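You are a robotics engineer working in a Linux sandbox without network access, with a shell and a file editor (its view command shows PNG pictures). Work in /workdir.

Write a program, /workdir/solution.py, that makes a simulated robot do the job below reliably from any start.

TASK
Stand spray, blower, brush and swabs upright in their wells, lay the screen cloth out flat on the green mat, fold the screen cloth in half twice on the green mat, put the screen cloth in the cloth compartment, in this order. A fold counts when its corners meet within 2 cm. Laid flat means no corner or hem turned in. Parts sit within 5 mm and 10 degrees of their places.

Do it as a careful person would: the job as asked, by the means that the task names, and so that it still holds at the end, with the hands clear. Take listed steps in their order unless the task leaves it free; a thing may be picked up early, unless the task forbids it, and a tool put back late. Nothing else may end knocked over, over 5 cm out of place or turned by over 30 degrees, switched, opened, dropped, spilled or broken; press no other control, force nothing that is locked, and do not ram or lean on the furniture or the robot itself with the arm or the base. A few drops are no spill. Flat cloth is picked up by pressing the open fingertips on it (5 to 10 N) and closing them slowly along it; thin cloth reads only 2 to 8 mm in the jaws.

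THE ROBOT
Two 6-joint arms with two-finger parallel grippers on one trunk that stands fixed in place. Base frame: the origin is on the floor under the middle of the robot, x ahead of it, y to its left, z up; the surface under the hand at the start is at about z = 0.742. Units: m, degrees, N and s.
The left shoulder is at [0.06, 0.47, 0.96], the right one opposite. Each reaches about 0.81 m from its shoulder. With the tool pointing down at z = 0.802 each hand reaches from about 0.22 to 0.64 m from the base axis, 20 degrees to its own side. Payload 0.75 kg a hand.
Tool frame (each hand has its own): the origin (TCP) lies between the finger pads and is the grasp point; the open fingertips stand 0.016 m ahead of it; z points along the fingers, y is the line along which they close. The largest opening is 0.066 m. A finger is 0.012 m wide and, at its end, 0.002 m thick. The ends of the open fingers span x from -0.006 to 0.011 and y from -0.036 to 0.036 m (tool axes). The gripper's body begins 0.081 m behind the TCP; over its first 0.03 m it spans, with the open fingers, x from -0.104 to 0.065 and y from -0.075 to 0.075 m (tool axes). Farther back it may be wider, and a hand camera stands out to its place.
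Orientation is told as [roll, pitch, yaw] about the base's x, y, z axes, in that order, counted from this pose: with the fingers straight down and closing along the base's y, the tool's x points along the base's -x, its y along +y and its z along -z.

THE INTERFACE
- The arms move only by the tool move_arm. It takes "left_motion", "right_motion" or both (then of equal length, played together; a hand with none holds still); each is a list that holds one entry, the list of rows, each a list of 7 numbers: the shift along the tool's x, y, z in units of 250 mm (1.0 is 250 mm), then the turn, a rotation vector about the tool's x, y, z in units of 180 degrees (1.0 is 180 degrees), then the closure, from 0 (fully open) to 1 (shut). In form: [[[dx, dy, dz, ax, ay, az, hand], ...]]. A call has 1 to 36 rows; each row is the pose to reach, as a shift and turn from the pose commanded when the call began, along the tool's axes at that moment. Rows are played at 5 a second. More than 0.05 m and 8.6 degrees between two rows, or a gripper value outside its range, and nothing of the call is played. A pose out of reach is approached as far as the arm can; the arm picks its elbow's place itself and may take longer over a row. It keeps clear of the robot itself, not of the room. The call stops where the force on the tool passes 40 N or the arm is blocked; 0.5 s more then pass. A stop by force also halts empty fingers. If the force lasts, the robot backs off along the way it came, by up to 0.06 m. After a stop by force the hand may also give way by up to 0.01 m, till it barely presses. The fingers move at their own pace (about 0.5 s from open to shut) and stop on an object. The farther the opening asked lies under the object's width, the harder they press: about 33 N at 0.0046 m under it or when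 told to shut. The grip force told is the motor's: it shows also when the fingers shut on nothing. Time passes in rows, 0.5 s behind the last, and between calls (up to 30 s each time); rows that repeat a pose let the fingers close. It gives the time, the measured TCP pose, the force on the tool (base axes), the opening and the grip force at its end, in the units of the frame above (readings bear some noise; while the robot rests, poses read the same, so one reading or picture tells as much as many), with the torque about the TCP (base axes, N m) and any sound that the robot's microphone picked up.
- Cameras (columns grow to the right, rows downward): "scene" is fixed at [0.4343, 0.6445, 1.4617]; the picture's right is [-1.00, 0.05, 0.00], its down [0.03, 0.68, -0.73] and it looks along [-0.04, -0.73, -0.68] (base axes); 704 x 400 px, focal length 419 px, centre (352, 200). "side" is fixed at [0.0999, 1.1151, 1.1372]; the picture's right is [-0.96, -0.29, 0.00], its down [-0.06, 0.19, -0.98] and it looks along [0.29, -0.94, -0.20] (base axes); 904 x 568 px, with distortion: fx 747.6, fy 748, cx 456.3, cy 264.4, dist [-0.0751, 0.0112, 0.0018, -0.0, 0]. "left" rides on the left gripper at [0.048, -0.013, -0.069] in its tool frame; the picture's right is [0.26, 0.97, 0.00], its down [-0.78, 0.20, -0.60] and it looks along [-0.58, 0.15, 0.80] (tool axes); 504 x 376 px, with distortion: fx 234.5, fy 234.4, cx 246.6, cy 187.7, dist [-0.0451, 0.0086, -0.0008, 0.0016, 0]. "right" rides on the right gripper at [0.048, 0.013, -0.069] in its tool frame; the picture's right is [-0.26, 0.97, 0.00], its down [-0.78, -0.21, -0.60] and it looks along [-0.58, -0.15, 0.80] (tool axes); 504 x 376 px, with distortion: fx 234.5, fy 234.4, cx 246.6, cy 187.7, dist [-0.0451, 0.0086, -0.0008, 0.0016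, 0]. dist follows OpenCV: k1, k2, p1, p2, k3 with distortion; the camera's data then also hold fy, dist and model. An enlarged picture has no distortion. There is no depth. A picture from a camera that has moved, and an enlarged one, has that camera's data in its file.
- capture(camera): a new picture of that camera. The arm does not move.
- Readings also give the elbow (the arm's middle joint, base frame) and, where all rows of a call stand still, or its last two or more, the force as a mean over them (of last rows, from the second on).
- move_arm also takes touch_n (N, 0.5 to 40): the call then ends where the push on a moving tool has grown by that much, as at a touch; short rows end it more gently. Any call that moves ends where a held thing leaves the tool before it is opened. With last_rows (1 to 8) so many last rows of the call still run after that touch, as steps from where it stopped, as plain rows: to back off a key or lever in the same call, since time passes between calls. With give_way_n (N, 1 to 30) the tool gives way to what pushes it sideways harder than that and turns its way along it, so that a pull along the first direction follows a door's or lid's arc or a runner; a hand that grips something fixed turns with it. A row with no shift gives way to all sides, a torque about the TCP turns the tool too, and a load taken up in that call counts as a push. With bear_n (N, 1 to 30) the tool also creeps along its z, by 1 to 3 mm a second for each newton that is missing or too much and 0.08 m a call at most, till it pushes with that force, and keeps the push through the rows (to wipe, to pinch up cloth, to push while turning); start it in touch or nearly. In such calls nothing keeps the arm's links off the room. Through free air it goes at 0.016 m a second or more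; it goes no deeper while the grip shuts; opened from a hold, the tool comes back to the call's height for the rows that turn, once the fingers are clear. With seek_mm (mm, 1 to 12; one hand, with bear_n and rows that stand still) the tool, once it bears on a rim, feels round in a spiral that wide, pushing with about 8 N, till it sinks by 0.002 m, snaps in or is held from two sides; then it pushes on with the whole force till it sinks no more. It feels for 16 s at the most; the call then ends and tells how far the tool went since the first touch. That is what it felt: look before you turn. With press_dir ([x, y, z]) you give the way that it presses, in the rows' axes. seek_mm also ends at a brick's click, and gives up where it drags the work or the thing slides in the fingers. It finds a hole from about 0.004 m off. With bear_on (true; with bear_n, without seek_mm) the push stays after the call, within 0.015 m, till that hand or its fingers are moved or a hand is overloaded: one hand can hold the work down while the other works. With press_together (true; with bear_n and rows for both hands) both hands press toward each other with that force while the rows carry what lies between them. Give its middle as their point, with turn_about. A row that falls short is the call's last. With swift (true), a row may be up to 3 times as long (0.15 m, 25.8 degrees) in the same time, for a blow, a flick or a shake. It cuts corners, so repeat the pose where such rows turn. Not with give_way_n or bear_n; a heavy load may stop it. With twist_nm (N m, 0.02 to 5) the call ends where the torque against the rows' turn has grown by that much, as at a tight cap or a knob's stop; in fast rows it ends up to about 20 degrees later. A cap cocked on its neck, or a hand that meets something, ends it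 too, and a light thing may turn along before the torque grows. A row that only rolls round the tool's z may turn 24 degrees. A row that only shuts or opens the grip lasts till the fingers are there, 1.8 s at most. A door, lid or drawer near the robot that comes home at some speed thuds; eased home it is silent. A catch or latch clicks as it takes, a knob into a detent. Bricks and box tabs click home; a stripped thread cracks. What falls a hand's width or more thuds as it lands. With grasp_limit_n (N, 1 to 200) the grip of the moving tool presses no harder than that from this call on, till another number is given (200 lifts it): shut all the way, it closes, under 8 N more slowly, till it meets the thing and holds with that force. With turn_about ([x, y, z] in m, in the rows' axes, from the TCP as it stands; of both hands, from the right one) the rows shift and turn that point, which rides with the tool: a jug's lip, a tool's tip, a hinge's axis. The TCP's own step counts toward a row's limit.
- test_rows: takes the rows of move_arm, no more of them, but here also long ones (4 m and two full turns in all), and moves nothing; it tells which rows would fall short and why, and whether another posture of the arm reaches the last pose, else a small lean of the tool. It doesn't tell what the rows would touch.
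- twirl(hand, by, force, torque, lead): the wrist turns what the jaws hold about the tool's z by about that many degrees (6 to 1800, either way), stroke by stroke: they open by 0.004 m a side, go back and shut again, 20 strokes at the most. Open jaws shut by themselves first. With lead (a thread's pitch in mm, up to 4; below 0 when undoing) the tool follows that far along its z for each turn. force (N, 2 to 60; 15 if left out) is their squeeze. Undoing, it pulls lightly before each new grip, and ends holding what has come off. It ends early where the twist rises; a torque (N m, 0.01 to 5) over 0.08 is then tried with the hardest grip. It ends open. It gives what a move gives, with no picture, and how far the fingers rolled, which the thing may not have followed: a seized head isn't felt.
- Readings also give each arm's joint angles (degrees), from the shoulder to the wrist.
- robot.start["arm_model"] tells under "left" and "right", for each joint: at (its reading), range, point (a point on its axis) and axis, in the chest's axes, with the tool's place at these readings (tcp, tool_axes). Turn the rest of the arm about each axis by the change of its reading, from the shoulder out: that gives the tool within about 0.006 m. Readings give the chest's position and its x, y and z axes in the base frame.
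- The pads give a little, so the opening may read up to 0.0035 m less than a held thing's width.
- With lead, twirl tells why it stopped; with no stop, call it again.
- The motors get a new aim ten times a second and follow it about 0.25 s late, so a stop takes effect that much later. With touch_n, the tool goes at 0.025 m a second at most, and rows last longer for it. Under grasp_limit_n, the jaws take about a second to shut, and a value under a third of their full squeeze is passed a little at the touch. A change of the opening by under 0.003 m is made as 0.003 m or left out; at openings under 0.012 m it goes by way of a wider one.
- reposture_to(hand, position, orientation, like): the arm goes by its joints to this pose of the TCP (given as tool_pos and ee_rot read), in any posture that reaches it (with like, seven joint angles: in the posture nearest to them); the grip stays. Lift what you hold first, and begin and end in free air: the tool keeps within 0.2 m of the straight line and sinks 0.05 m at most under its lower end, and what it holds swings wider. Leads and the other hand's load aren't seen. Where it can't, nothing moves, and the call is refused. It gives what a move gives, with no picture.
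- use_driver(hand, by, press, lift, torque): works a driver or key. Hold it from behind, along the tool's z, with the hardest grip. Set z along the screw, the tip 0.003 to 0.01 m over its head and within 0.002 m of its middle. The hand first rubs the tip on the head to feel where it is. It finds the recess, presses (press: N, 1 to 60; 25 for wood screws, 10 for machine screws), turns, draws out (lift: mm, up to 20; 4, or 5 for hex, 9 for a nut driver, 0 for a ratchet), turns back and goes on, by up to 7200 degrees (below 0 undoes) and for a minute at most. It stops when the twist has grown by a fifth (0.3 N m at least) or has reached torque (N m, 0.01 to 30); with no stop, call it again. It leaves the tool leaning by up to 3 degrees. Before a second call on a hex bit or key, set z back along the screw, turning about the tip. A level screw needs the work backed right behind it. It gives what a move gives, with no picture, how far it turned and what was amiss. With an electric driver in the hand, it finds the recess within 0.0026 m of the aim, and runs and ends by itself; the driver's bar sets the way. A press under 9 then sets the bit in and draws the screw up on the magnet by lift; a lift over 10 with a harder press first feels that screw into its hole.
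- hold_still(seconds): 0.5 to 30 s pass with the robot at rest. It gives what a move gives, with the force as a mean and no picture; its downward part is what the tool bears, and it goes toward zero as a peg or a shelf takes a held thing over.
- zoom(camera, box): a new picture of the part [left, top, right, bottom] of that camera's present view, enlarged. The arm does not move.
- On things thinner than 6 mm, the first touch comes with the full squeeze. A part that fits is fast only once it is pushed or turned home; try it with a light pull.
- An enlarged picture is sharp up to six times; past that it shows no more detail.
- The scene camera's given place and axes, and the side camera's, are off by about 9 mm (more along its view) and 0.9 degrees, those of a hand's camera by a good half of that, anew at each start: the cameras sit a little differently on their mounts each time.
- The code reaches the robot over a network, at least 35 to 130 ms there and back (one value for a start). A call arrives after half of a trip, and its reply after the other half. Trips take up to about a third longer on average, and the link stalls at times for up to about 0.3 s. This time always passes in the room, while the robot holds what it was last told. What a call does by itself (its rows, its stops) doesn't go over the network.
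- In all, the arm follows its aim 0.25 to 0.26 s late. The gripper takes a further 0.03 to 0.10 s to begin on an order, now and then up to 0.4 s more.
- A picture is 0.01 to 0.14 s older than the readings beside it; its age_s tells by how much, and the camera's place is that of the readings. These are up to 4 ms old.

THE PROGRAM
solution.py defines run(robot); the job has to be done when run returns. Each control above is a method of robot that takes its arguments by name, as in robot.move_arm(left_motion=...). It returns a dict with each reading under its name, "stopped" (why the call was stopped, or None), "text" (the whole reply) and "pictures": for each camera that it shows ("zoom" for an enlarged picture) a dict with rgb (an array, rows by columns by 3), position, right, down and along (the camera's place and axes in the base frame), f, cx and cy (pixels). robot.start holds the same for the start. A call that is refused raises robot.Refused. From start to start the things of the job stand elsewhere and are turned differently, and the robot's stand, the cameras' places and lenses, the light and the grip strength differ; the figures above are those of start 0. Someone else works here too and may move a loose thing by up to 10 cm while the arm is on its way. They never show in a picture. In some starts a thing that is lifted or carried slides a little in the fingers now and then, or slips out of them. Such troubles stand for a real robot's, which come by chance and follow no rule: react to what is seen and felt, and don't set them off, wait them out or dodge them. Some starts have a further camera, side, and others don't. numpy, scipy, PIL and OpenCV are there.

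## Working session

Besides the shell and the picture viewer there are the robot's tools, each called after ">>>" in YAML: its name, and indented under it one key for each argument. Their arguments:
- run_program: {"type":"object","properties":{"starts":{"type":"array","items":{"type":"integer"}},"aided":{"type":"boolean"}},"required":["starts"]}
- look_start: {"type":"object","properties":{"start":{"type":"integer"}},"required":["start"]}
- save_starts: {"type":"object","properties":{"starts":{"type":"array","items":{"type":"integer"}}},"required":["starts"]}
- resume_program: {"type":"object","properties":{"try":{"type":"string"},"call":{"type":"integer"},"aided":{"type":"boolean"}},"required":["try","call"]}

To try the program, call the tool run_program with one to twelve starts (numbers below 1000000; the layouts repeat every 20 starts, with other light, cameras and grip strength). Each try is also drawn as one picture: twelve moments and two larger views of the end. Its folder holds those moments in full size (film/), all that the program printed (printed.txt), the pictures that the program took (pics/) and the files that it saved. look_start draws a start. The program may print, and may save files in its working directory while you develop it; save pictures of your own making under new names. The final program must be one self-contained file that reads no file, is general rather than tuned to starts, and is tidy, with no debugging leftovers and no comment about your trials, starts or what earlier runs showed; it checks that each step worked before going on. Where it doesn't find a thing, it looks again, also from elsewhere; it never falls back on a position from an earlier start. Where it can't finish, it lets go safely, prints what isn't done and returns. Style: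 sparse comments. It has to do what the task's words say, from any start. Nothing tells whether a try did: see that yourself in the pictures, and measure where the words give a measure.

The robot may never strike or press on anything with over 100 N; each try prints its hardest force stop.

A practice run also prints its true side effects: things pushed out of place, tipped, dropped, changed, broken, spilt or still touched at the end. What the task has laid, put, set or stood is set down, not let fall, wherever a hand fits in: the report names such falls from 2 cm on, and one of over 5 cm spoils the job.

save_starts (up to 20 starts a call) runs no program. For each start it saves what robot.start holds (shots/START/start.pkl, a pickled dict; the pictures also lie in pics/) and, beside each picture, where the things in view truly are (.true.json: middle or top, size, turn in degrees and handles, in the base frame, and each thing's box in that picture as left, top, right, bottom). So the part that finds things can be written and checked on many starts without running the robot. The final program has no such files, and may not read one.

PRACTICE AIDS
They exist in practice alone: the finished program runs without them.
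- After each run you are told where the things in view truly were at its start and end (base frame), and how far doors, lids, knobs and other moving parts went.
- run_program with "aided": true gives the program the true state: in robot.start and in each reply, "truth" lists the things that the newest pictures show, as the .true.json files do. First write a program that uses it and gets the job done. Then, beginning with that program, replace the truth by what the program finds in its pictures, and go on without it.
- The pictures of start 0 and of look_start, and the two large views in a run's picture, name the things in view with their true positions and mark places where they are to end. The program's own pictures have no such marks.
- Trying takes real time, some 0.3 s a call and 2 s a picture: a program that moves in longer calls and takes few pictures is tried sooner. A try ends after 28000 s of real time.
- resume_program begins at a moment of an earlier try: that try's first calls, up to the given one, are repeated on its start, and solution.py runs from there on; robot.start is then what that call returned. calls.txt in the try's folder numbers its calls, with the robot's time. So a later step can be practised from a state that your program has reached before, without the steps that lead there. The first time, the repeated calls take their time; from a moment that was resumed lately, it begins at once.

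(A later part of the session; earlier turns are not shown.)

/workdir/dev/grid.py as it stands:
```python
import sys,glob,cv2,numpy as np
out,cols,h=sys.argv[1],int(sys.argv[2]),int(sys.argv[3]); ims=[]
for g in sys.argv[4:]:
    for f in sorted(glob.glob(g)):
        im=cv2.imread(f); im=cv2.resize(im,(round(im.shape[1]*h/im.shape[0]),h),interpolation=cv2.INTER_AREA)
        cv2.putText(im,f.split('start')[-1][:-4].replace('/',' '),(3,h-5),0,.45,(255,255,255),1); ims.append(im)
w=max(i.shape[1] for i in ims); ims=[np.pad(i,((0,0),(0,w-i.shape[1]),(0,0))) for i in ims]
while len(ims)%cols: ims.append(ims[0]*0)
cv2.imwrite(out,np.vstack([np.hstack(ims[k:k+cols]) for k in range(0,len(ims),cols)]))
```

```bash
cd /workdir; cat bak/src_1740/i_folds.py; cat dev/x39.py; cat dev/xlib.py; cat dev/devtools.py; cat dev/build.py
```

```text
# ---------------------------------------------------------------- folding and stowing the cloth

HALF = CLOTH / 2
TENT = 0.04
ROUNDS = 30
# How far the sides of a flat cloth may be off in length and in straightness. Creases add to it with each laying.
FLAT = (0.012, 0.0105)
CLOTH_STEPS = ["lay the cloth out flat", "fold it once", "fold it a second time", "put it in its compartment"]
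SCOOP = 0.041
STOW_SCOOP = 0.046
STOW_TILT = 7
SHORT = 0.008
# The fingertips' x from the mat's middle and their height in the first fold.
SPINE_LAY = [(0.0, 0.157), (0.07, 0.147), (0.02, 0.122), (-0.087, 0.04), (-0.127, 0.012)]


def arc(start, end):
    return [at(start + (end - start) * (1 - np.cos(angle)) / 2, MAT_Z + 0.018 + 0.062 * np.sin(angle))
            for angle in np.radians([25, 50, 75, 100, 125, 150, 180])]


class Folder(Spreader):
    """Spreads the cloth, folds it from far to near and from right to left, and slides it into the case."""

    def __init__(self, fingers, mat, packer):
        super().__init__(fingers, mat)
        self.packer, self.done, self.tolerance = packer, 0, np.array(FLAT)

    def lies_as(self, sheet, depth, width, within):
        """Whether the cloth lies on the mat, square to it, as a rectangle of this size."""
        log("misfit", depth, width, np.round(sheet.misfit(depth, width), 4), round(sheet.box.yaw, 1))
        return ((np.array(sheet.misfit(depth, width)) < within).all() and abs(sheet.box.yaw) < 15
                and (abs(self.mat.local(sheet.box.corners())) < self.mat.size / 2).all())

    def fold_first(self, sheet):
        """Pinches the cloth up at the middles of its sides, so that it hangs doubled, and lays it down so."""
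        options, turn = {}, self.mat.yaw - sheet.box.yaw
        for side, (near, far) in zip(HANDS[::-1], sheet.corners().swapaxes(0, 1)):
            middle = (near + far) / 2 - SIGN[side] * 0.014 * sheet.box.axes[1]
            options[side] = self.fingers.grips(side, [(0, middle, unit(far - near))], (), (0,), TENT, TENT / 2)
        grips = self.pair_up(options, turn, SPINE_LAY)
        if grips is None:
            return self.step(sheet)
        self.fingers.pinch(sheet, grips, TENT, tries=1)
        self.done = 2
        self.hang_and_lay(turn, SPINE_LAY)

    def fold_second(self, strip):
        """Scoops up the right end and carries it over onto the left one, where it unrolls ahead of the fingers."""
        fingers, (start, end) = self.fingers, strip.corners().mean(0)
        way = unit(end - start)
        self.rig.park("left")
        yaw = fingers.scoop(strip, start + HALO * way, way, [(point, 0) for point in arc(start, end)], SCOOP)
        self.done, tip = 3, fingers.tip("right")[:2]
        log("second", start, tip, end, self.rig.arms["right"].gap)
        stop = tip + way * ((start + end - 2 * tip) @ way - SHORT)
        note("scooped", self.rig, pts=around(at(tip, 0.76), 0.09))
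        fingers.carry(0.1, right=[fingers.pose("right", point, yaw) for point in arc(tip, stop)])
        note("over", self.rig, pts=around(at(stop, 0.76), 0.1))
        self.around, self.trail = end - HALF / 2 * way, unit([1, 1])
        fingers.brush_off({"right": way})

    def stow(self, packet):
        """Scoops the packet up by its fold and draws it low over the case's wall. Gives whether it lies inside."""
        fingers, packer = self.fingers, self.packer
        packer.find_case()
        fingers.obstacles = packer.obstacles(None)
        case, (start, end) = packer.case, packet.corners().mean(0)
        way = unit(end - start)
        turn = case.yaw + 90 - bearing(way)

        def keys(depth):
            last = depth - norm(end - start) / 2
            steps = (0.255, 0.82), (0.125, 0.83), (0.015, 0.83), (last, 0.8), (last, 0.77)
            return [(at(start + depth * way, 0.78), 0)] + [(at(case.point([COMPARTMENT[0], y]), z), turn) for y, z in steps]

        yaw = fingers.scoop(packet, start + HALO * way, way, keys(0.04), STOW_SCOOP, STOW_TILT)
        depth = (fingers.tip("right")[:2] - start) @ way
        log("stow", start, depth, self.rig.arms["right"].gap)
        note("scooped", self.rig, pts=around(fingers.tip("right"), 0.1))
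        self.around, self.trail = case.point(COMPARTMENT), None
        fingers.carry(0.09, right=[fingers.pose("right", point, yaw + more) for point, more in keys(depth)])
        note("inside", self.rig, pts=around(at(self.around, 0.76), 0.1))
        fingers.release("right", opening=0.04)
        view = packer.find_case()
        packet = sheet_in([view, self.rig.look("scene")], FLOOR_Z + 0.007)
        packer.confirm(view)
        if packet is None:
            return False
        packet.views = [view, view]
        note("stowed", self.rig, packet)
        log("off", packer.case.local(packet.box.centre) - COMPARTMENT, packet.box.yaw - packer.case.yaw, packet.misfit(HALF, HALF))
        return (abs(packer.case.local(packet.outline) - COMPARTMENT).max() < COMPARTMENT_SIZE / 2
                and abs(packet.box.size - HALF).max() < 0.025)

    def work(self):
        for _ in range(ROUNDS):
            sheet = self.look()
            try:
                if self.done == 3 and self.lies_as(sheet, HALF, HALF, 0.03):
                    if self.stow(sheet):
                        return
                elif self.done == 2 and self.lies_as(sheet, HALF, CLOTH, 0.025):
                    self.fold_second(sheet)
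                elif self.lies_as(sheet, CLOTH, CLOTH, self.tolerance):
                    self.done = 1
                    self.fold_first(sheet)
                else:
                    self.done = 0
                    if max(sheet.misfit(CLOTH, CLOTH)) < 0.03:
                        self.tolerance = np.minimum(self.tolerance + 0.002, 1.5 * np.array(FLAT))
                    self.step(sheet)
            except Lost:
                log("LOST", [line.strip() for line in traceback.format_exc().split("\n") if "File" in line][-3:])
            self.fingers.put_down()
        raise GiveUp("the cloth could not be folded")
def run(robot):
  try:
    rig, th = adopt(robot, '/workdir/runs/078_start72/items.ckpt', 371); mat = th['mat']; P = packer_of(rig, th)
    D = folder_of(rig, mat, P, (.40, -.09)); F = D.fingers; arm = rig.arms['right']; case = P.case; v = variant()
    strip = D.look(); rig.park('left'); start, end = strip.corners().mean(0); way = unit(end - start); start, end = start + HALO * way, end - HALO * way; yaw = bearing(way) - 90
    op = .036
    F.approach(strip, {'right': end_pose(D, start, way, op, .006, 3)}, op, .002); rig.press('right', 7, bear_on=True); eye(rig, 'e0')
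    sweep(rig, way, op / 4, op / 2, rows=4); eye(rig, 'e1'); sweep(rig, way, op / 4, 0, rows=4); eye(rig, 'e2'); cs(rig, 'scooped')
    tip = F.tip('right')[:2]; log('depth', (tip - start) @ way); shot(rig, 's1', tip, .09, .03)
    flip(D, tip, tip + way * ((start + end - 2 * tip) @ way - .012), yaw); cs(rig, 'over'); eye(rig, 'e3'); shot(rig, 's2', end - .06 * way, .1, .04)
    brush(rig, way); cs(rig, 'free'); rig.park('right'); shot(rig, 's3', end - .07 * way, .1, .03)
    D.around = end - .07 * way; low_stow(D, case)
  except Exception: log(traceback.format_exc())
def any_level(arm,xy,closing,z=CLOTH_Z):
    ps=[p for p in (arm.level(at(xy,z),closing+90),arm.level(at(xy,z),closing-90)) if p]
    return min(ps,key=lambda p:abs(wrap(arm.yaw(p)-arm.outward(p[0])))+2*lean_of(p)) if ps else None
def slide(rig,side,shift,force,speed=.05):
    a=rig.arms[side]; n=int(np.ceil(norm(shift)/speed*5)); g=a.goal; R=a.aim[1]
    r=rig.follow({side:[(g[0]+at(shift,0)*k/n,g[1]) for k in range(1,n+1)]},relax=False,**(dict(bear_n=force,press_dir=(-R[2]).tolist()) if force else {}))
    a.aim=(at(a.aim[0],a.forward(a.joints)[0][2]),a.aim[1]) if force else a.aim; a.aim_known=False
    log('slide',r,a.pose[0],a.goal[0],rig.reply[side+'_contact_force'])
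def peek(rig,name,cam,p,r=.05):
    save(name+'.png',rig.look_at(cam,np.array(p)+r*np.array(list(itertools.product((-1,1),(-1,1),(0,.6)))),1.0).rgb); log(name,true_corners(rig).tolist(),[a.gap for a in rig.arms.values()],rig.robot.time)
def shut(rig,side,force=7,rows=6):
    for k in range(3):
        if not rig.press(side,force,0.0,rows=rows if k==0 else 2): break
    log('shut',side,rig.arms[side].gap)
def forces(rig,tag): log(tag,[(rig.reply[s+'_contact_force'],rig.arms[s].pose[0].round(3).tolist(),rig.arms[s].gap) for s in HANDS],rig.robot.time)
def variant():
    n=int(open('/workdir/tmp/variant').read()); open('/workdir/tmp/variant','w').write(str(n+1)); log('VARIANT',n); return n
def packer_of(rig,th):
    P=Packer(rig,th['mat'],kit())
    for it in P.items: it.packed=True
    P.set_case(th['case']); return P
def folder_of(rig,mat,P,around=None):
    P.heap=np.zeros((0,3)); D=Folder(Fingers(rig,P.obstacles(None)),mat,P)
    if around is not None: D.around=np.array(around)
    return D
def cornershots(rig,name):
    save(name+'.png',np.hstack([cv2.resize(rig.look_at('scene',c+.035*np.array(list(itertools.product((-1,1),(-1,1),(0,)))),1.0).rgb[:,152:552],(200,200),interpolation=cv2.INTER_AREA) for c in true_corners(rig)]))
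def shot(rig, name, c, r=.11, h=.16):
    save(name + '.png', rig.look_at('scene', at(c, .742) + np.array(list(itertools.product((-r, r), (-r, r), (0, h)))), 1.0).rgb)
    if 'side' in rig.robot.start['pictures']:
        v = View(rig.robot.start['pictures']['side']); p = v.project(at(c, .742 + h / 2)); save(name + 's.png', rig.robot.zoom(camera='side', box=[int(a) for a in np.r_[p - [90, 57], p + [90, 57]]])['pictures']['zoom']['rgb'])
    log(name, (true_corners(rig) * 1000).round().astype(int).tolist(), quality(rig.robot.truth['screen cloth']), [a.gap for a in rig.arms.values()])
def P_(tip, axes): return (np.asarray(tip) - TIP * axes[:, 2], axes)
def around(p,r): return np.asarray(p)+r*np.array(list(itertools.product((-1,1),(-1,1),(0,))))
def cs(rig, tag):
    rig.robot.capture(camera='scene'); c = true_corners(rig); t = tip_of(rig.arms['right'].pose)
    log(tag, 'tip', (t * 1000).round().astype(int).tolist(), 'rel', ((c - at(t, .742)) * 1000).round().astype(int).tolist(), 'max', round(norm(c[:, None] - c).max() * 1000), round(norm(c[:, None, :2] - c[:, :2]).max() * 1000), 'top', round((rig.robot.truth['screen cloth']['top_z'] - .742) * 1000), rig.arms['right'].gap)
def ridge_grab(D, strip, out=.048, high=.029, lift=.08, bias=.002, lean=-26):
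    fingers, rig, (left, right) = D.fingers, D.rig, D.rig.arms.values()
    near, far = strip.corners().mean(1); inward = unit(far - near)
    heading, spot = bearing(inward), near + D.margin * inward + bias * left_of(inward)
    pleat = next(filter(left.can, (tipped(at(spot, CLOTH_Z), facing(heading - skew, 35)) for skew in range(0, 13, 2))), None)
    rig.park("right"); fingers.pinch(strip, {"left": Grip(0, pleat, inward)}, 0.046, tries=1); spot = fingers.tip("left")[:2]
    fingers.carry(0.06, left=tipped(at(spot, MAT_Z + lift), pleat[1]))
    ridge = tipped(at(spot + out * inward, MAT_Z + high), facing(heading, lean)); log('can', right.can(ridge))
    rig.move(speed=0.2, closures={"right": 1 - 0.05 / JAW}, right=tipped(tip_of(ridge) + at(0.07 * inward, 0.08), facing(heading, -16)))
    rig.move(speed=0.1, close=True, right=backed(ridge, 0.04)); rig.settle("right")
    rig.move(speed=0.06, close=True, right=ridge); rig.settle("right")
    shot(rig, 's0', spot + .06 * inward, .09, .05)
    fingers.clasp("right"); rig.jaws({"left": 0.025})
    rig.move(speed=0.1, close=True, left=[backed(left.goal, 0.03), raised(backed(left.goal, 0.03), 0.06)]); rig.park("left")
    return spot, inward
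def trailing(frame, x, y, z, pitch):
    return tipped(at(frame.point([x, y]), z), facing(frame.yaw + 90, pitch, -90))
def eye(rig, name):
    v = View(rig.robot.start['pictures']['right']); a = rig.arms['right']; p = v.project(tip_of(a.pose), a.camera(a.pose))
    save(name + '.png', rig.robot.zoom(camera='right', box=[int(x) for x in np.r_[np.clip(p - [170, 127], 0, None), np.clip(p + [170, 127], None, [504, 376])]])['pictures']['zoom']['rgb'])
def sweep(rig, way, shift, to, force=7, rows=8):
    a = rig.arms['right']; position, axes = a.aim; c0 = a.closure; c1 = 1 - to / JAW
    plan = [(a.inverse(position + at(way, 0) * shift * k / rows, axes, a.wanted), c0 + (c1 - c0) * k / rows) for k in range(1, rows + 1)]
    r = rig.send({'right': plan}, bear_n=force, press_dir=(-UP @ axes).tolist())
    if r: rig.press('right', force, to, rows=2)
    a.aim = (at(a.aim[0], a.forward(a.joints)[0][2]), a.aim[1]); a.goal, a.wanted, a.aim_known = a.pose, a.joints, False
def end_pose(D, edge, way, op, out, tilt):
    return pitched(D.rig.arms['right'].level(at(edge + way * (op / 2 - out), CLOTH_Z), bearing(way) - 90), way, tilt)
def flip(D, tip, stop, yaw, h=.018, rise=.062):
    F = D.fingers; way = unit(stop - tip)
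    F.carry(.1, right=[F.pose('right', at(tip + (stop - tip) * (1 - np.cos(a)) / 2, MAT_Z + h + rise * np.sin(a)), yaw) for a in np.radians([25, 50, 75, 100, 125, 150, 180])])
def brush(rig, way, wide=.022):
    rig.jaws({'right': wide}, rows=3); g = rig.arms['right'].goal
    rig.move(speed=.08, right=[(g[0] + at(way, 0) * .03 + .012 * UP, g[1]), (g[0] + at(way, 0) * .06 + .08 * UP, g[1])])
def low_stow(D, case):
    F, rig = D.fingers, D.rig; arm = rig.arms['right']
    packet = D.look(); start, end = packet.corners().mean(0); way = unit(end - start); yaw = bearing(way) - 90
    F.approach(packet, {"right": F.pose("right", at(start + 0.012 * way, MAT_Z), yaw)}, LOOP, 0.006); rig.settle('right'); F.clasp('right')
    tip = F.tip('right')[:2]; ell = (end - tip) @ way; log('ell', ell); cs(rig, 'grabbed')
    F.carry(.06, right=F.pose('right', at(tip - .005 * way, MAT_Z + .025), yaw)); x = COMPARTMENT[0] + .003
    F.carry(.08, right=[trailing(case, x, y, FLOOR_Z + h, p) for y, h, p in ((.21, .035, 20), (.15, .05, 20), (.09, .052, 20), (.03, .04, 20), (.074 - ell, .03, 10), (.074 - ell, .018, 10))])
    F.release('right', opening=.035); cs(rig, 'released'); shot(rig, 's9', case.point(COMPARTMENT), .1, .04)
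import pickle, time, os, traceback
np.set_printoptions(linewidth=200, suppress=True, precision=3)
class Spy:
    """dev wrapper: counts calls, keeps truth"""
    def __init__(s, robot, n0=0):
        s._r = robot; s.start = robot.start; s.Refused = robot.Refused; s.n = n0; s.truth = {}; s.time = 0
        s._note(robot.start)
    def _note(s, r):
        for t in r.get('truth') or []: s.truth[t['name']] = t
        s.time = r.get('time_s', s.time)
    def __getattr__(s, name):
        if name.startswith('_'): raise AttributeError(name)
        f = getattr(s._r, name)
        def g(**k):
            s.n += 1
            r = f(**k); s._note(r)
            if r.get('stopped'): log('   [%d] %s stopped: %s' % (s.n, name, r['stopped']))
            odd = [l for l in r['text'].split('\n') if not l.startswith(('left_', 'right_', 'left joints', 'right joints', 'chest', 'time', 'taken', 'stopped')) and 'times;' not in l and 'so far' not in l and 'truth' not in l]
            if odd and name != 'test_rows': log('   [%d] %s note: %s' % (s.n, name, ' | '.join(odd)[:300]))
            return r
        return g
def checkpoint(name, rig, **things):
    spy = rig.robot; rig.robot = None
    pickle.dump(dict(rig=rig.__dict__ | dict(arms={k: a.__dict__ for k, a in rig.arms.items()}), n=spy.n, start=spy.start,
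                     things={k: (type(v).__name__, v.__dict__) for k, v in things.items()}), open(name + '.ckpt', 'wb'))
    rig.robot = spy
    log('CHECKPOINT', name, 'call', spy.n, 'time', spy.time)
def restore(path, robot):
    D = pickle.load(open(path, 'rb'))
    def make(cls, d):
        o = object.__new__(cls); o.__dict__.update(d); return o
    rig = make(Rig, D['rig']); rig.arms = {k: make(Arm, a) for k, a in rig.arms.items()}
    rig.robot = Spy(robot, D['n']); rig.robot.start = D['start']
    return rig, {k: make(globals()[c], d) for k, (c, d) in D['things'].items()}
def save(name, rgb): cv2.imwrite(name, np.ascontiguousarray(rgb[..., ::-1]))

import builtins
T0=time.time()
def log(*a):
    with open('log.txt','a') as f: builtins.print(*a,file=f)
print=log
NOTE=[0]
TN=dict(spray='spray bottle',blower='air blower',brush='dust brush',swabs='swab tube')
def note_item(tag,rig,item,place=None,view=None,rating=None,case=None,well=None):
    t=rig.robot.truth.get(TN[item.name],{}); foot,axis=place or (item.foot,item.axis)
    if view is not None:
        im=cv2.resize(np.ascontiguousarray(view.rgb),None,fx=2,fy=2,interpolation=cv2.INTER_CUBIC)
        pts=foot+item.edges(foot,axis,view)[0]@upright_to(axis).T
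        if case is not None:
            loc,_=case.rims([item],False); pts=np.r_[pts,np.c_[case.point(loc[:,:2]),np.full(len(loc),case.z)]]
        for q in view.project(pts)*2+.5: cv2.circle(im,tuple(np.int32(q.clip(-1e4,1e4)*16).tolist()),12,(255,255,0),-1,cv2.LINE_AA,4)
        save(tag+'_'+item.name+'.png',im)
    log(tag,item.name,'c',rig.robot.n,'t',rig.robot.time,'w',round(time.time()-T0),'foot',(foot*1000).round(1),'axis',axis[:2].round(3),'r',None if rating is None else np.round(rating,2),
        '' if well is None else 'off well %s'%((foot-well)*1000).round(1),'true',t.get('centre'),t.get('tilt'),'gap',[a.gap for a in rig.arms.values()])
def note(name,rig,sheet=None,pts=None,**k):
    """dev: picture and truth of this moment"""
    NOTE[0]+=1; tag='n%02d_%s'%(NOTE[0],name)
    if 'item' in k: return note_item(tag,rig,**k)
    if sheet is None:
        if pts is None: pts=np.array([[x,y,z] for x in (.25,.62) for y in (-.3,.12) for z in (.74,1.05 if name=='hung' else .8)])
        save(tag+'.png',rig.look_at('scene',pts,1.0).rgb)
    t=rig.robot.truth.get('screen cloth',{})
    if sheet is not None:
        g=Raster((.2,-.57),(.7,.35),.001); c=sheet.centre
        g=Raster(c-[.22,.26],c+[.22,.26],.001)
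        pts=np.dstack([g.xy,np.full(g.shape,CLOTH_Z)])
        im=g.warp(sheet.views[-1],sheet.views[-1].rgb,CLOTH_Z)*.6
        for v in sheet.views[-2::-1]:
            m=v.shows(pts[::4,::4]); m=cv2.resize(m.astype(np.uint8),g.shape[::-1])>0; im[m]=g.warp(v,v.rgb,CLOTH_Z)[m]
        im=np.ascontiguousarray(im.clip(0,255).astype(np.uint8)); P=lambda p:tuple(int(round(a)) for a in g.cells(p))
        cv2.polylines(im,[g.cells(sheet.outline).round().astype(np.int32)],True,(255,255,255),1)
        for v in sheet.vertices:
            cv2.circle(im,P(v.point),4,(0,255,255),1); cv2.putText(im,'%.1f'%v.flaw,P(v.point+v.inward*.03),0,.5,(0,0,255),2)
        for k,q in enumerate(t.get('own_corners',[])): cv2.circle(im,P(q),3,(255,0,0),-1)
        cv2.putText(im,tag,(3,15),0,.5,(255,255,255),1)
        save(tag+'.png',im); pickle.dump(([v.__dict__ for v in sheet.views],t),open(tag+'.pkl','wb'))
    log(tag,'c',rig.robot.n,'t',rig.robot.time,'w',round(time.time()-T0),t.get('own_corners'),t.get('lies_open'),quality(t),[a.gap for a in rig.arms.values()],
        '' if sheet is None else ('area %.3f'%(sheet.area/CLOTH**2),sheet.box.size.round(3).tolist()))
def which_start():
    return int(os.getcwd().split('start')[-1].split('_')[0])
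def adopt(robot, ckpt, n0=0):
    """resume anywhere: calibration from a checkpoint, state from robot.start"""
    rig, things = restore(ckpt, robot); rig.robot.n = n0
    rig.take(robot.start)
    for a in rig.arms.values():
        a.wanted = a.joints.copy(); a.goal = a.pose; a.aim = a.forward(a.servo_aim(a.joints, 0))[:2]; a.aim_known = False
        a.closure = 1.0 if a.gap < .012 else float(np.clip(1 - a.gap / JAW, 0, 1))
    return rig, things
def closeup(rig, name, p, side, dist=.17, r=.05):
    rig.lift(side); rig.move(speed=.22, closures={side: 0.0}, **{side: rig.vantage(side, np.array(p, float), dist)})
    save(name + '.png', rig.look_at(side, np.array(p) + r * np.array(list(itertools.product((-1, 1), (-1, 1), (0,)))), 1.0).rgb)
def true_corners(rig): return np.array(rig.robot.truth['screen cloth']['own_corners'])
def quality(t):
    if 'own_corners' not in t: return ''
    c=np.array(t['own_corners']); o=t['lies_open']; r=lambda a:np.round(np.array(a)*1000).astype(int).tolist()
    if o>.85:
        best=None
        for m in (1,-1):
            q=np.array([[-1,-1],[1,-1],[1,1],[-1,1]])*.147*[1,m]; u,_,v=np.linalg.svd((c[:,:2]-c[:,:2].mean(0)).T@q); e=c[:,:2]-c[:,:2].mean(0)-q@(u@v).T
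        return 'FLAT sides %s z %s top %s'%(r(norm(c-np.roll(c,1,0))-.294),r(c[:,2]-.742),r(t['top_z']-.742))
    if .42<o<.62:
        d=sorted((norm(c[i]-c[j]),i,j) for i in range(4) for j in range(i))[:2]
        if d[1][0]<.05: return 'STRIP '+' '.join('%s=%d'%(r((c[i]-c[j])*np.sign(c[i,2]-c[j,2]+1e-6)),l*1000) for l,i,j in d)
    if o<.36 and norm(c[:,None]-c).max()<.07: return 'PACKET max %d %s top %s'%(norm(c[:,None]-c).max()*1000,r(c-at(c.mean(0),.742)),r(t['top_z']-.742))
    return ''
class _Suppress:
    def __init__(s, *k): s.k = k
    def __enter__(s): pass
    def __exit__(s, t, v, tb):
        if t is None or not issubclass(t, s.k): return False
        fr = traceback.extract_tb(tb)
        if fr[0].name == 'work': log('LOST', ['File line %d, in %s' % (f.lineno, f.name) for f in fr][-3:])
        return True
class contextlib: suppress = _Suppress
"""build.py: final; build.py dev: the same with logging; build.py lib; build.py dev/xN.py"""
import sys,glob,re,ast
parts=sorted(glob.glob('/workdir/src/[a-y]_*.py'))
mode=sys.argv[1] if len(sys.argv)>1 else 'final'
lib='\n\n'.join(open(p).read() for p in parts)
open('/workdir/dev/lib.py','w').write(lib+'\nlog=print\ndef note(*a,**k): pass\n')
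run=open('/workdir/src/z_run.py').read()
pre=open('/workdir/dev/devtools.py').read()+'\n\n'+open('/workdir/dev/xlib.py').read()+'\n\n'
if mode=='final':
    out='\n'.join(l for l in (lib+'\n\n'+run).split('\n') if not re.match(r'\s*(log\(|note\(|\w+\.views = )',l)); ast.parse(out)
elif mode=='dev':
    run=run.replace('Rig(robot)','Rig(Spy(robot))').replace('        packer = Packer(','        checkpoint("cal", rig, mat=mat)\n        packer = Packer(')
    run=run.replace('        folder = Folder(','        checkpoint("items", rig, mat=mat, case=packer.case)\n        folder = Folder(')
    out=lib+'\n\n'+pre+open('/workdir/dev/vary.py').read()+'\n\n'+run
elif mode!='lib': out=lib+'\n\n'+pre+run.split('def run(')[0]+open(mode).read()
if mode!='lib': open('/workdir/solution.py','w').write(out)
```

```bash
cd /workdir; grep -n "def scoop" -A48 bak/src_1740/g_fingers.py; cat dev/sm.py; cat dev/vary.py; cat src/a_geometry.py | sed -n 1,202p
```

```text
94:    def scoop(self, sheet, point, way, keys, opening=PINCH, tilt=3):
95-        """Takes all layers at an edge with the right hand: one finger stays on them, the other sweeps in."""
96-        arm = self.arms["right"]
97-        grip = next(iter(self.grips("right", [(0, point, way)], keys, (0,), opening, opening - 0.006)), None)
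98-        if grip is None:
99-            raise Lost
100-        axes = rotation(np.radians(-tilt) * at(left_of(way), 0)) @ grip.pose[1]
101-        self.touch(sheet, {"right": (tip_of(grip.pose) - TIP * axes[:, 2], axes)}, opening)
102-        position, axes = arm.aim
103-        plan = [(arm.inverse(position + at(way, 0) * opening / 2 * part, axes, arm.wanted), arm.closure + (1 - arm.closure) * part)
104-                for part in np.arange(1, 9) / 8]
105-        if self.rig.send({"right": plan}, bear_n=PINCH_FORCE, press_dir=(-UP @ axes).tolist()):
106-            self.rig.press("right", PINCH_FORCE, 0.0, rows=2)
107-        arm.aim = (at(arm.aim[0], arm.forward(arm.joints)[0][2]), arm.aim[1])
108-        arm.goal, arm.wanted, arm.aim_known = arm.pose, arm.joints, False
109-        if self.missed(["right"]):
110-            raise Lost
111-        return arm.yaw(grip.pose)
112-
113-    def carry(self, speed, **routes):
114-        stopped = self.rig.move(speed=speed, **routes)
115-        if stopped or any(self.arms[side].gap < EMPTY for side in routes):
116-            raise Lost
117-
118-    def release(self, *sides, opening=0.03):
119-        if sides:
120-            self.rig.jaws(dict.fromkeys(sides, opening), rows=3)
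121-            self.rig.lift(*sides)
122-
123-    def brush_off(self, ways, opening=0.03):
124-        """Lets go of hems that were carried over, and leaves along these ways so that they are pushed open."""
125-        self.rig.jaws(dict.fromkeys(ways, opening), rows=3)
126-        ends = {}
127-        for side, way in ways.items():
128-            arm = self.arms[side]
129-            poses = (arm.reach(tip_of(arm.goal) + at(way * far, 0.003), arm.yaw(arm.goal), ahead=TIP) for far in (0.042, 0.03, 0.02))
130-            ends[side] = next(filter(None, poses), arm.goal)
131-        self.rig.move(speed=0.07, relax=False, **ends)
132-        self.rig.lift(*ways)
133-
134-    def put_down(self):
135-        """Lays down whatever still hangs from a hand, and lifts both hands clear."""
136-        self.release(*[side for side in self.holding() if self.arms[side].gap < EMPTY])
137-        sides = self.holding()
138-        high = [side for side in sides if self.tip(side)[2] > MAT_Z + 0.04]
139-        if len(sides) == 1 and high:
140-            self.rig.park(other_than(sides[0]))
141-        routes = {side: self.arms[side].reach(np.array([0.5, SIGN[side] * 0.08 - 0.03, MAT_Z + 0.015]),
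142-                                              self.arms[side].yaw(self.arms[side].goal), ahead=TIP) for side in high}
"""one compact line per start: the cloth states in order"""
import sys,re
for d in sys.argv[1:]:
    t=open(d+'/log.txt').read(); t=t[t.find('CHECKPOINT items') if 'CHECKPOINT items' in t else 0:]; out=[]
    for l in t.split('\n'):
        l=re.sub(r'np.float64\(([^)]*)\)',r'\1',l)
        m=re.match(r'n(\d+)_(look|stowed) c (\d+) t [\d.]+ w \d+ +(\[\[.*?\]\]|None) ([\d.]+|None) (.*?) ?\[[-\d.]+, [-\d.]+\] ?\(',l)
        if m:
            q=m[6].replace(', ',',')
            q=re.sub(r'FLAT sides (\S+) z (\S+) top \d+',r'F\1z\2',q); q=re.sub(r'STRIP \S+=(\d+) \S+=(\d+)',r'STRIP \1,\2',q); q=re.sub(r' top \d+','',q).replace('PACKET max ','PK')
            out.append(('\n   ' if q else '')+('n%s c%s '%(m[1],m[3]) if q else '')+m[5].lstrip('0')+(' '+q if q else ''))
        elif l.startswith('pinched'): out.append('p'+'/'.join(str(round(float(x)*1000)) for x in re.findall(r'0\.\d+',l)) if not re.search(r'0\.00[3-9]|0\.01',l) else 'p'+'/'.join('%.1f'%(float(x)*1000) for x in re.findall(r'0\.\d+',l)))
        elif l.startswith('draw'): out.append('D')
        elif l.startswith('widen'): out.append('W%d'%(float(l.split()[2])*1000))
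        elif l.startswith('misfit 0.294 0.294') and 'inf' not in l:
            v=[float(x) for x in re.findall(r'[\d.]+',l[l.index('['):l.index(']')])]
            if max(v)<.025: out.append('m%d,%d'%(v[0]*1000,v[1]*1000))
        elif l.startswith('LOST'): out.append('LOST:'+'>'.join(re.findall(r', in (\w+)',l)[-2:]))
        elif 'TOO NEAR' in l: out.append('NEAR')
        elif 'passed its limit' in l: out.append('FORCE')
        elif 'note:' in l: out.append('!')
        elif l.startswith(('Stopped','The kit')): out.append(l[:22])
    print(d[-7:].replace('start',''),re.sub(r'(! )+','! ',' '.join(out)))
ROUNDS=12
"""Packs a cleaning kit: four upright items into their wells, then the cloth, flattened and folded twice."""
import contextlib
import itertools
from collections import namedtuple

import cv2
import numpy as np
from scipy.ndimage import gaussian_filter, map_coordinates
from scipy.optimize import least_squares
from scipy.spatial import cKDTree
from scipy.spatial.transform import Rotation

HANDS = ("left", "right")
TABLE_Z = 0.740
MAT_Z = 0.742
UP = np.array([0.0, 0.0, 1.0])
POINTING_DOWN = np.diag([-1.0, 1.0, -1.0])
JAW = 0.066
TIP = 0.016


class GiveUp(Exception):
    """A step could not be done."""


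class Lost(Exception):
    """A thing is not where it should be, on the table or in a hand."""


# ---------------------------------------------------------------- geometry

def norm(v):
    return np.linalg.norm(v, axis=-1)


def unit(v):
    v = np.asarray(v, float)
    return v / np.maximum(norm(v), 1e-12)[..., None]


def rotation(vector):
    return cv2.Rodrigues(np.asarray(vector, float))[0]


def turn_between(a, b):
    """Rotation vector, in base axes, that takes orientation a to b."""
    return Rotation.from_matrix(b @ a.T).as_rotvec()


def yawed(degrees):
    return rotation(UP * np.radians(degrees))


def facing(heading, lean=0.0, spin=0.0):
    """Fingers down, rolled by spin, then leaning towards the heading."""
    return yawed(heading) @ rotation([0, -np.radians(lean), 0]) @ yawed(spin) @ POINTING_DOWN


def tilt_of(pose):
    """Rotation vector that takes fingers pointing down to those of the pose."""
    axis = np.cross(-UP, pose[1][:, 2])
    return unit(axis) * np.arctan2(norm(axis), -pose[1][2, 2])


def lean_of(pose):
    return np.degrees(norm(tilt_of(pose)))


def raised(pose, height):
    return pose[0] + height * UP, pose[1]


def tip_of(pose):
    return pose[0] + TIP * pose[1][:, 2]


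def bearing(v):
    return np.degrees(np.arctan2(v[1], v[0]))


def towards(degrees):
    return np.array([np.cos(np.radians(degrees)), np.sin(np.radians(degrees))])


def wrap(degrees, period=360.0):
    return (degrees + period / 2) % period - period / 2


def at(xy, z):
    return np.array([xy[0], xy[1], z], float)


def left_of(v):
    return np.stack([-v[..., 1], v[..., 0]], -1)


def blobs(mask, least=1):
    """Connected parts of a mask, largest first."""
    count, labels, stats, _ = cv2.connectedComponentsWithStats(mask.astype(np.uint8))
    order = 1 + np.argsort(-stats[1:, cv2.CC_STAT_AREA])
    return [labels == k for k in order if stats[k, cv2.CC_STAT_AREA] >= least]


def morph(mask, operation, size):
    kernel = cv2.getStructuringElement(cv2.MORPH_ELLIPSE, (size, size))
    return cv2.morphologyEx(mask.astype(np.uint8), operation, kernel) > 0


def sample(image, pixels, outside=np.nan):
    where = np.moveaxis(np.asarray(pixels)[..., ::-1], -1, 0)
    return map_coordinates(image, where, order=1, cval=outside)


class View:
    """A picture and the pose of the camera that took it."""

    def __init__(self, picture):
        self.rgb, self.cache = picture["rgb"], {}
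        self.size = np.array(self.rgb.shape[1::-1])
        self.focal = np.array([picture["f"], picture.get("fy", picture["f"])])
        self.centre = np.array([picture["cx"], picture["cy"]]) - 0.5
        self.dist = np.asarray(picture.get("dist", np.zeros(5)), float)
        u, _, v = np.linalg.svd(np.array([picture["right"], picture["down"], picture["along"]]).T)
        self.told = (np.array(picture["position"], float), u @ v)
        self.position, self.axes = self.told

    def project(self, points, pose=None):
        position, axes = pose or (self.position, self.axes)
        c = (np.asarray(points) - position) @ axes
        depth = np.maximum(c[..., 2], 1e-4)
        x, y = c[..., 0] / depth, c[..., 1] / depth
        k1, k2, p1, p2, k3 = self.dist
        r = np.minimum(x * x + y * y, 3.0)
        s = 1 + r * (k1 + r * (k2 + r * k3))
        near = r < 3.0
        xd = x * s + near * (2 * p1 * x * y + p2 * (r + 2 * x * x))
        yd = y * s + near * (p1 * (r + 2 * y * y) + 2 * p2 * x * y)
        return np.stack([xd, yd], -1) * self.focal + self.centre

    def rays(self, pixels):
        pixels = np.asarray(pixels, float)
        flat = ((pixels - self.centre) / self.focal).reshape(-1, 1, 2)
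        flat = cv2.undistortPoints(flat, np.eye(3), self.dist).reshape(pixels.shape)
        return unit(np.concatenate([flat, np.ones(flat.shape[:-1] + (1,))], -1) @ self.axes.T)

    def on_plane(self, pixels, z):
        rays = self.rays(pixels)
        return self.position + rays * ((z - self.position[2]) / np.minimum(rays[..., 2:], -1e-3))

    def scale(self, point):
        """Pixels to the metre at this point."""
        return self.focal[0] / norm(point - self.position)

    def inside(self, pixels, margin=0):
        return np.all((pixels >= margin) & (pixels <= self.size - 1 - margin), -1)

    def shows(self, points):
        """Whether points are in the picture and not behind an arm or the camera's own fingers."""
        rays = unit(points - self.position)
        free = self.inside(self.project(points), 2)
        for centre, radius in self.balls:
            free &= rays @ (centre - self.position) < np.sqrt(max(norm(centre - self.position) ** 2 - radius ** 2, 0))
        if self.tool is not None:
            eye, rays = (self.position - self.tool[0]) @ self.tool[1], rays @ self.tool[1]
            depth = (points - self.tool[0]) @ self.tool[1][:, 2]
            for back in np.linspace(0, 0.075, 22):
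                p = eye + rays * ((TIP + 0.003 - back - eye[2]) / np.maximum(rays[..., 2:], 0.01))
                beyond = abs(p[..., 1]) - self.gap / 2
                free &= ((depth < p[..., 2]) | (abs(p[..., 0] - 0.001) > 0.009 + 0.2 * back)
                         | (beyond < -0.0015) | (beyond > 0.008 + 0.6 * back))
        return free

    def logs(self, blur):
        if blur not in self.cache:
            self.cache[blur] = cv2.split(np.log(cv2.GaussianBlur(self.rgb.astype(np.float32), (0, 0), blur) + 3))
        return self.cache[blur]

    def colours(self, blur=0.8):
        """Log brightness and the log ratios red/green and blue/green."""
        red, green, blue = self.logs(blur)
        return (red + green + blue) / 3, red - green, blue - green


class Raster:
    """A grid on a level plane, onto which views are warped. Rows run along x, columns along y."""

    def __init__(self, low, high, step):
        self.low, self.step = np.asarray(low, float), step
        self.shape = tuple(np.ceil((np.asarray(high) - self.low) / step).astype(int))
        self.xy = self.low + np.moveaxis(np.indices(self.shape), 0, -1) * step

    def warp(self, view, image, z, outside=0):
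        pixels = view.project(np.dstack([self.xy, np.full(self.shape, z)]))
        pixels = np.clip(pixels, -1e4, 1e4).astype(np.float32)
        return cv2.remap(image.astype(np.float32), pixels, None, cv2.INTER_LINEAR, borderValue=[outside] * 3)

    def cells(self, xy):
        """Points as (column, row), the order that OpenCV uses."""
        return ((np.asarray(xy)[..., :2] - self.low) / self.step)[..., ::-1]

    def points(self, cells):
        return self.low + np.asarray(cells, float)[..., ::-1] * self.step
```

```bash
cd /workdir; grep -h -E "FLAT" runs/078_start*/log.txt | cut -c1-10,100-260 | head -60; ls runs/078_start72 | head -50
```

```text
n45_look c], [0.281, 0.051, 0.744]] 0.98 FLAT sides [1, -8, -10, 1] z [1, 16, 1, 2] top 16 [0.066, 0.0657] ('area 1.010', [0.299, 0.301])
n48_look c, [0.573, -0.241, 0.743]] 0.98 FLAT sides [0, -3, 2, 0] z [1, 1, 1, 1] top 9 [0.0658, 0.066] ('area 1.020', [0.302, 0.303])
n72_look c [0.578, -0.194, 0.748]] 0.92 FLAT sides [-5, -43, 2, -1] z [1, 5, 2, 6] top 23 [0.066, 0.066] ('area 0.939', [0.295, 0.302])
n50_look c], [0.28, 0.052, 0.747]] 0.98 FLAT sides [0, -5, 0, 1] z [7, 5, 1, 5] top 8 [0.0659, 0.0659] ('area 1.007', [0.301, 0.301])
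n55_look c [0.583, -0.229, 0.743]] 0.99 FLAT sides [-1, 0, 1, -7] z [3, 1, 1, 1] top 11 [0.0657, 0.0657] ('area 1.002', [0.299, 0.3])
n65_look c [0.288, -0.243, 0.751]] 0.96 FLAT sides [-1, -22, -40, -5] z [1, 21, 9, 9] top 21 [0.0655, 0.0661] ('area 0.980', [0.298, 0.3])
n67_look c[0.282, -0.242, 0.753]] 0.89 FLAT sides [-2, -62, -33, -3] z [1, 21, 8, 11] top 23 [0.0661, 0.0661] ('area 0.919', [0.297, 0.304])
n51_look c[0.286, -0.239, 0.743]] 0.86 FLAT sides [-6, -23, -79, -1] z [1, 12, 1, 1] top 16 [0.0658, 0.0661] ('area 0.876', [0.288, 0.305])
n53_look c, [0.309, -0.26, 0.744]] 0.91 FLAT sides [-69, -13, -8, 2] z [1, 14, 1, 2] top 21 [0.0661, 0.0661] ('area 0.932', [0.294, 0.299])
n55_look c, [0.276, -0.243, 0.743]] 0.97 FLAT sides [2, -7, -27, 3] z [1, 13, 1, 1] top 16 [0.0661, 0.0661] ('area 0.981', [0.298, 0.301])
n57_look c [0.304, -0.247, 0.743]] 0.86 FLAT sides [-76, -11, -45, 3] z [1, 1, 1, 1] top 27 [0.0661, 0.0661] ('area 0.881', [0.259, 0.3])
n59_look c, [0.277, -0.243, 0.743]] 1.0 FLAT sides [2, -7, -6, 2] z [1, 13, 1, 1] top 13 [0.0658, 0.0661] ('area 1.019', [0.301, 0.301])
n52_look c], [0.578, -0.301, 0.743]] 0.97 FLAT sides [-6, -1, -4, -3] z [1, 3, 7, 1] top 14 [0.0661, 0.0661] ('area 0.988', [0.3, 0.305])
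n54_look c[0.302, -0.291, 0.743]] 0.87 FLAT sides [-61, -12, -30, -3] z [5, 1, 9, 1] top 27 [0.0661, 0.0661] ('area 0.888', [0.269, 0.294])
n56_look c, [0.287, -0.29, 0.743]] 1.0 FLAT sides [0, 0, -4, 2] z [1, 4, 10, 1] top 10 [0.0658, 0.0658] ('area 1.011', [0.3, 0.3])
n44_look c], [0.276, 0.051, 0.743]] 1.0 FLAT sides [-1, -2, 1, 2] z [4, 5, 1, 1] top 6 [0.066, 0.0658] ('area 1.015', [0.3, 0.302])
cal.ckpt
calls.txt
film
film.png
items.ckpt
log.txt
n01_hover_spray.png
n02_held_spray.png
n04_hover_spray.png
n05_held_spray.png
n06_held_spray.png
n07_well_spray.png
n09_seated_spray.png
n10_hover_blower.png
n11_held_blower.png
n13_hover_blower.png
n14_held_blower.png
n15_held_blower.png
n16_well_blower.png
n18_seated_blower.png
n19_hover_brush.png
n20_held_brush.png
n22_hover_brush.png
n23_held_brush.png
n24_held_brush.png
n25_well_brush.png
n27_seated_brush.png
n28_hover_swabs.png
n29_held_swabs.png
n31_hover_swabs.png
n32_held_swabs.png
n33_held_swabs.png
n34_well_swabs.png
n36_seated_swabs.png
n37_look.pkl
n37_look.png
n38_look.pkl
n38_look.png
n39_look.pkl
n39_look.png
n40_hung.png
n41_look.pkl
n41_look.png
n42_hung.png
n43_look.pkl
n43_look.png
n44_hung.png
n45_look.pkl
n45_look.png
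n46_hung.png
```

```bash
cd /workdir; python3 dev/sm.py runs/078_start* | cut -c1-420
```

```text
72 .2 D p4.8 .39 D p2 .48 W348 p2 .49 p2 .79 p2/2 
   n45 c345 .98 F[1,-8,-10,1]z[1,16,1,2] m8,7 p2/2 
   n47 c371 .51 STRIP 6,21 p3.3 
   n50 c404 .27 PK55 [[13,7,7],[-18,-36,3],[2,15,10],[2,16,4]] 
   n56 c423 .26 PK45 [[8,8,3],[-17,-29,3],[7,7,6],[1,13,3]] The kit is packed.
73 .21 D p4.5 .32 D p2 .47 W332 p2 .63 p2 .84 p2/2 
   n48 c349 .98 F[0,-3,2,0]z[1,1,1,1] m3,5 p2/2 
   n50 c378 .51 STRIP 4,10 p3 
   n53 c412 .27 PK28 [[8,2,1],[-4,6,15],[-6,9,14],[3,-17,7]] .28 .28 D p0 p0 p0 LOST:draw_out>pinch .28 D p2 .37 W335 p2 .5 p2 .62 p4.0/2.2 .76 p2/2 .74 p2/2 
   n72 c628 .92 F[-5,-43,2,-1]z[1,5,2,6] p2/2 Stopped: the cloth cou
74 .23 D p2 .38 D p2 .41 W303 .38 W283 .39 D p3.2 .42 D p2 .39 W295 .46 W319 p2 .58 p2 .76 p2/2 
   n50 c406 .98 F[0,-5,0,1]z[7,5,1,5] m9,4 p2/2 
   n52 c435 .5 STRIP 7,12 p3.2 
   n55 c469 .27 PK31 [[2,4,13],[-7,-21,1],[6,6,4],[-1,10,3]] 
   n61 c488 .24 PK34 [[10,-11,9],[-21,4,3],[11,-4,5],[1,12,7]] The kit is packed.
75 .2 D p8.5 .39 D p2 .39 W359 p2 .6 p2 .58 D p2 .48 D p2 .44 W349 p2 .54 p2 .53 D p2 .43 W365 p2 .56 p2 .55 D p2 .42 W357 p1 .59 p2 .55 D p2 .39 D p2 .35 D p2 .3 W296 .31 W291 .31 D p2 .38 D p2 .42 W340 p2 .58 p2 .76 p2/2 Stopped: the cloth cou
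76 .26 D p3 .35 D p3.3 .43 W351 p2 .56 p2 .62 p0/2 p2 .72 p2/2 .73 p3/2 .75 p2.4/3.0 .73 p4.5/2.4 .74 p2/2 .72 p2/2 .77 p2/3 .72 p2/2 .85 p2/2 Stopped: the cloth cou
77 .18 D p3.6 .35 D p3 .49 D p2 .46 W344 p2 .5 p1 .57 p2/2 .48 D p3 .35 D p2 .35 D p2 .45 W332 p2 .5 p2 .77 p2/2 
   n55 c509 .99 F[-1,0,1,-7]z[3,1,1,1] m7,9 p2/2 
   n57 c538 .5 STRIP 8,10 p3 .26 
   n66 c600 .26 PK38 [[6,10,3],[1,9,13],[6,6,10],[-13,-24,3]] The kit is packed.
78 ! LOST:check_grip ! LOST:check_grip ! LOST:check_grip ! LOST:check_grip ! LOST:check_grip ! LOST:check_grip ! LOST:check_grip ! LOST:check_grip ! LOST:check_grip ! LOST:check_grip Stopped: the brush cou
79 .19 D p2 .37 D p3.1 .4 W322 p2 .55 p2 .57 D p2 .43 D p3 .42 W361 p2 .61 p2 .61 D p2 .44 D p6.3 .37 W296 .38 W304 .38 D p3.4 .33 D p2 .33 W329 p3.2 .61 p2 .74 p2/3 
   n65 c596 .96 F[-1,-22,-40,-5]z[1,21,9,9] m15,18 p2/2 
   n67 c627 .89 F[-2,-62,-33,-3]z[1,21,8,11] p1/2 .84 p2/2 Stopped: the cloth cou
80 .21 D p3.2 .33 D p2 .46 W360 p3 .51 p2 .6 p2/2 .79 p2/3 .8 p2/2 .8 p2/2 
   n51 c446 .86 F[-6,-23,-79,-1]z[1,12,1,1] p2/2 
   n53 c475 .91 F[-69,-13,-8,2]z[1,14,1,2] p2/2 
   n55 c509 .97 F[2,-7,-27,3]z[1,13,1,1] p2/3 
   n57 c536 .86 F[-76,-11,-45,3]z[1,1,1,1] p2/2 
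   n59 c568 1.0 F[2,-7,-6,2]z[1,13,1,1] m4,6 p2/2 
   n61 c597 .51 STRIP 8,18 p3.5 Stopped: the cloth cou
81 .23 D p2 .4 W351 p2 .37 p2 .4 D p4.1 .31 D p3.2 .51 D p2 .44 D p2 .47 W328 p2 .47 p0 p2 .57 p1/2 
   n52 c440 .97 F[-6,-1,-4,-3]z[1,3,7,1] m12,9 p2/2 
   n54 c467 .87 F[-61,-12,-30,-3]z[5,1,9,1] p2/2 
   n56 c498 1.0 F[0,0,-4,2]z[1,4,10,1] m7,7 p2/2 
   n58 c525 .51 STRIP 2,6 p2 
   n59 c543 .47 STRIP 2,6 D p2 .41 W348 p2 .56 p2 .81 p2/2 Stopped: the cloth cou
82 .22 D p2 .34 D p2 .43 W364 p2 .49 p9.7 .41 D p2 .46 D p2 .43 D p2 .35 W324 p3.0 .38 p2 .31 D p0 p0 p0 LOST:draw_out>pinch .31 D p0 p3 .4 D p2 .32 D p3 .44 D p2 .26 W230 .34 W317 p2 .5 p2 .65 D p2 .37 W273 .42 W290 .42 D p2 Stopped: the cloth cou
83 .19 D p2 .35 W357 p2 .47 p2 .79 p2/2 
   n44 c307 1.0 F[-1,-2,1,2]z[4,5,1,1] m4,4 p2/2 
   n46 c333 .51 STRIP 9,9 p3 
   n49 c374 .29 PK45 [[-7,14,13],[1,-28,1],[14,-2,2],[-7,15,7]] 
   n55 c392 .26 PK30 [[6,3,11],[-16,-10,3],[13,-1,3],[-2,7,12]] The kit is packed.
```

```bash
cd /workdir; sed -n 255,262p runs/078_start72/calls.txt | cut -c1-330; sed -n '/CHECKPOINT items/,/n47_look/p' runs/078_start72/log.txt | cut -c1-260 | grep -v "plan" | head -50; python3 dev/grid.py tmp/g.png 5 300 'runs/078_start72/n3[7-9]_look.png' 'runs/078_start72/n4[0-5]_*.png'
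```

```text
255 463.4 s zoom
256 467.6 s move_arm
257 470.6 s move_arm
258 470.6 s capture
259 472.7 s move_arm
260 474.0 s move_arm
261 475.0 s move_arm
262 476.2 s move_arm
CHECKPOINT items call 229 time 413.3
n37_look c 233 t 416.5 w 605 [[0.305, 0.256, 0.741], [0.335, 0.163, 0.741], [0.421, 0.034, 0.743], [0.272, 0.184, 0.772]] 0.2  [0.066, 0.0657] ('area 0.175', [0.101, 0.266])
misfit 0.294 0.294 [0.218 0.037] 15.5
draw None 0 [(array([0.305, 0.277]), np.float64(0.86))]
shift [0.001 0.002] 0.54 120
pinched [('left', 0.0048)]
hanging 0.253 true 0.26 18195
n38_look c 255 t 463.2 w 739 [[0.324, 0.299, 0.741], [0.448, 0.22, 0.741], [0.466, 0.061, 0.743], [0.376, 0.137, 0.741]] 0.39  [0.066, 0.0657] ('area 0.381', [0.201, 0.249])
misfit 0.294 0.294 [0.279 0.038] -11.4
draw [ 0.266 -0.964] 0 [(array([0.463, 0.062]), np.float64(1.13))]
shift [ 0.    -0.001] 0.88 97
pinched [('left', 0.0024)]
hanging 0.342 true 0.35 24979
n39_look c 274 t 506.1 w 849 [[0.411, -0.042, 0.743], [0.375, 0.122, 0.743], [0.354, 0.315, 0.741], [0.372, 0.146, 0.741]] 0.48  [0.0024, 0.0657] ('area 0.444', [0.167, 0.358])
widen left 0.3481111538760653
shift [-0.002 -0.004] 0.76 78
pinched [('right', 0.0024)]
span 0.2950697100325948 [0.0024, 0.0024]
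n40_hung c 285 t 528.6 w 931 [[0.366, -0.311, 1.005], [0.341, -0.153, 0.871], [0.366, 0.062, 1.011], [0.361, -0.101, 0.857]] 0.22  [0.0024, 0.0024] 
n41_look c 294 t 548.6 w 999 [[0.533, -0.31, 0.745], [0.376, -0.148, 0.743], [0.524, 0.067, 0.743], [0.376, -0.098, 0.744]] 0.49  [0.0024, 0.0654] ('area 0.489', [0.192, 0.379])
shift [0. 0.] 0.84 70
pinched [('right', 0.0024)]
span 0.2606333965841203 [0.0024, 0.0021]
n42_hung c 305 t 570.4 w 1067 [[0.333, -0.257, 0.824], [0.318, -0.232, 1.044], [0.343, 0.038, 1.017], [0.342, 0.024, 0.805]] 0.15  [0.0024, 0.0021] 
n43_look c 315 t 592.4 w 1107 [[0.334, -0.274, 0.744], [0.498, -0.229, 0.744], [0.513, 0.044, 0.748], [0.307, 0.021, 0.745]] 0.79  [0.066, 0.066] ('area 0.801', [0.256, 0.303])
misfit 0.294 0.294 [0.084 0.008] 5.3
shift [-0.001  0.   ] 0.91 87
shift [-0.001  0.   ] 0.9 80
pinched [('left', 0.0024), ('right', 0.0024)]
span 0.26528301985163755 [0.0024, 0.0024]
n44_hung c 329 t 629.0 w 1199 [[0.523, -0.251, 0.987], [0.55, -0.225, 0.789], [0.541, 0.045, 0.789], [0.521, 0.036, 0.989]] 0.07  [0.0024, 0.0024] 
n45_look c 345 t 651.9 w 1271 [[0.284, -0.244, 0.743], [0.569, -0.232, 0.758], [0.576, 0.052, 0.743], [0.281, 0.051, 0.744]] 0.98 FLAT sides [1, -8, -10, 1] z [1, 16, 1, 2] top 16 [0.066, 0.0657] ('area 1.010', [0.299, 0.301])
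misfit 0.294 0.294 [0.008 0.007] 0.5
shift [ 0.    -0.001] 0.89 69
shift [0. 0.] 0.91 69
pinched [('right', 0.0024), ('left', 0.0024)]
span 0.2734721487018276 [0.0024, 0.0024]
n46_hung c 360 t 686.3 w 1388 [[0.413, -0.243, 0.761], [0.441, -0.239, 0.769], [0.503, 0.032, 0.762], [0.483, 0.04, 0.763]] 0.08  [0.0024, 0.0024] 
n47_look c 371 t 699.9 w 1438 [[0.429, -0.244, 0.743], [0.431, -0.233, 0.761], [0.512, 0.038, 0.744], [0.507, 0.042, 0.743]] 0.51 STRIP [5, -4, 1]=6 [2, 11, 18]=21 [0.066, 0.0657] ('area 0.494', [0.148, 0.3])
```

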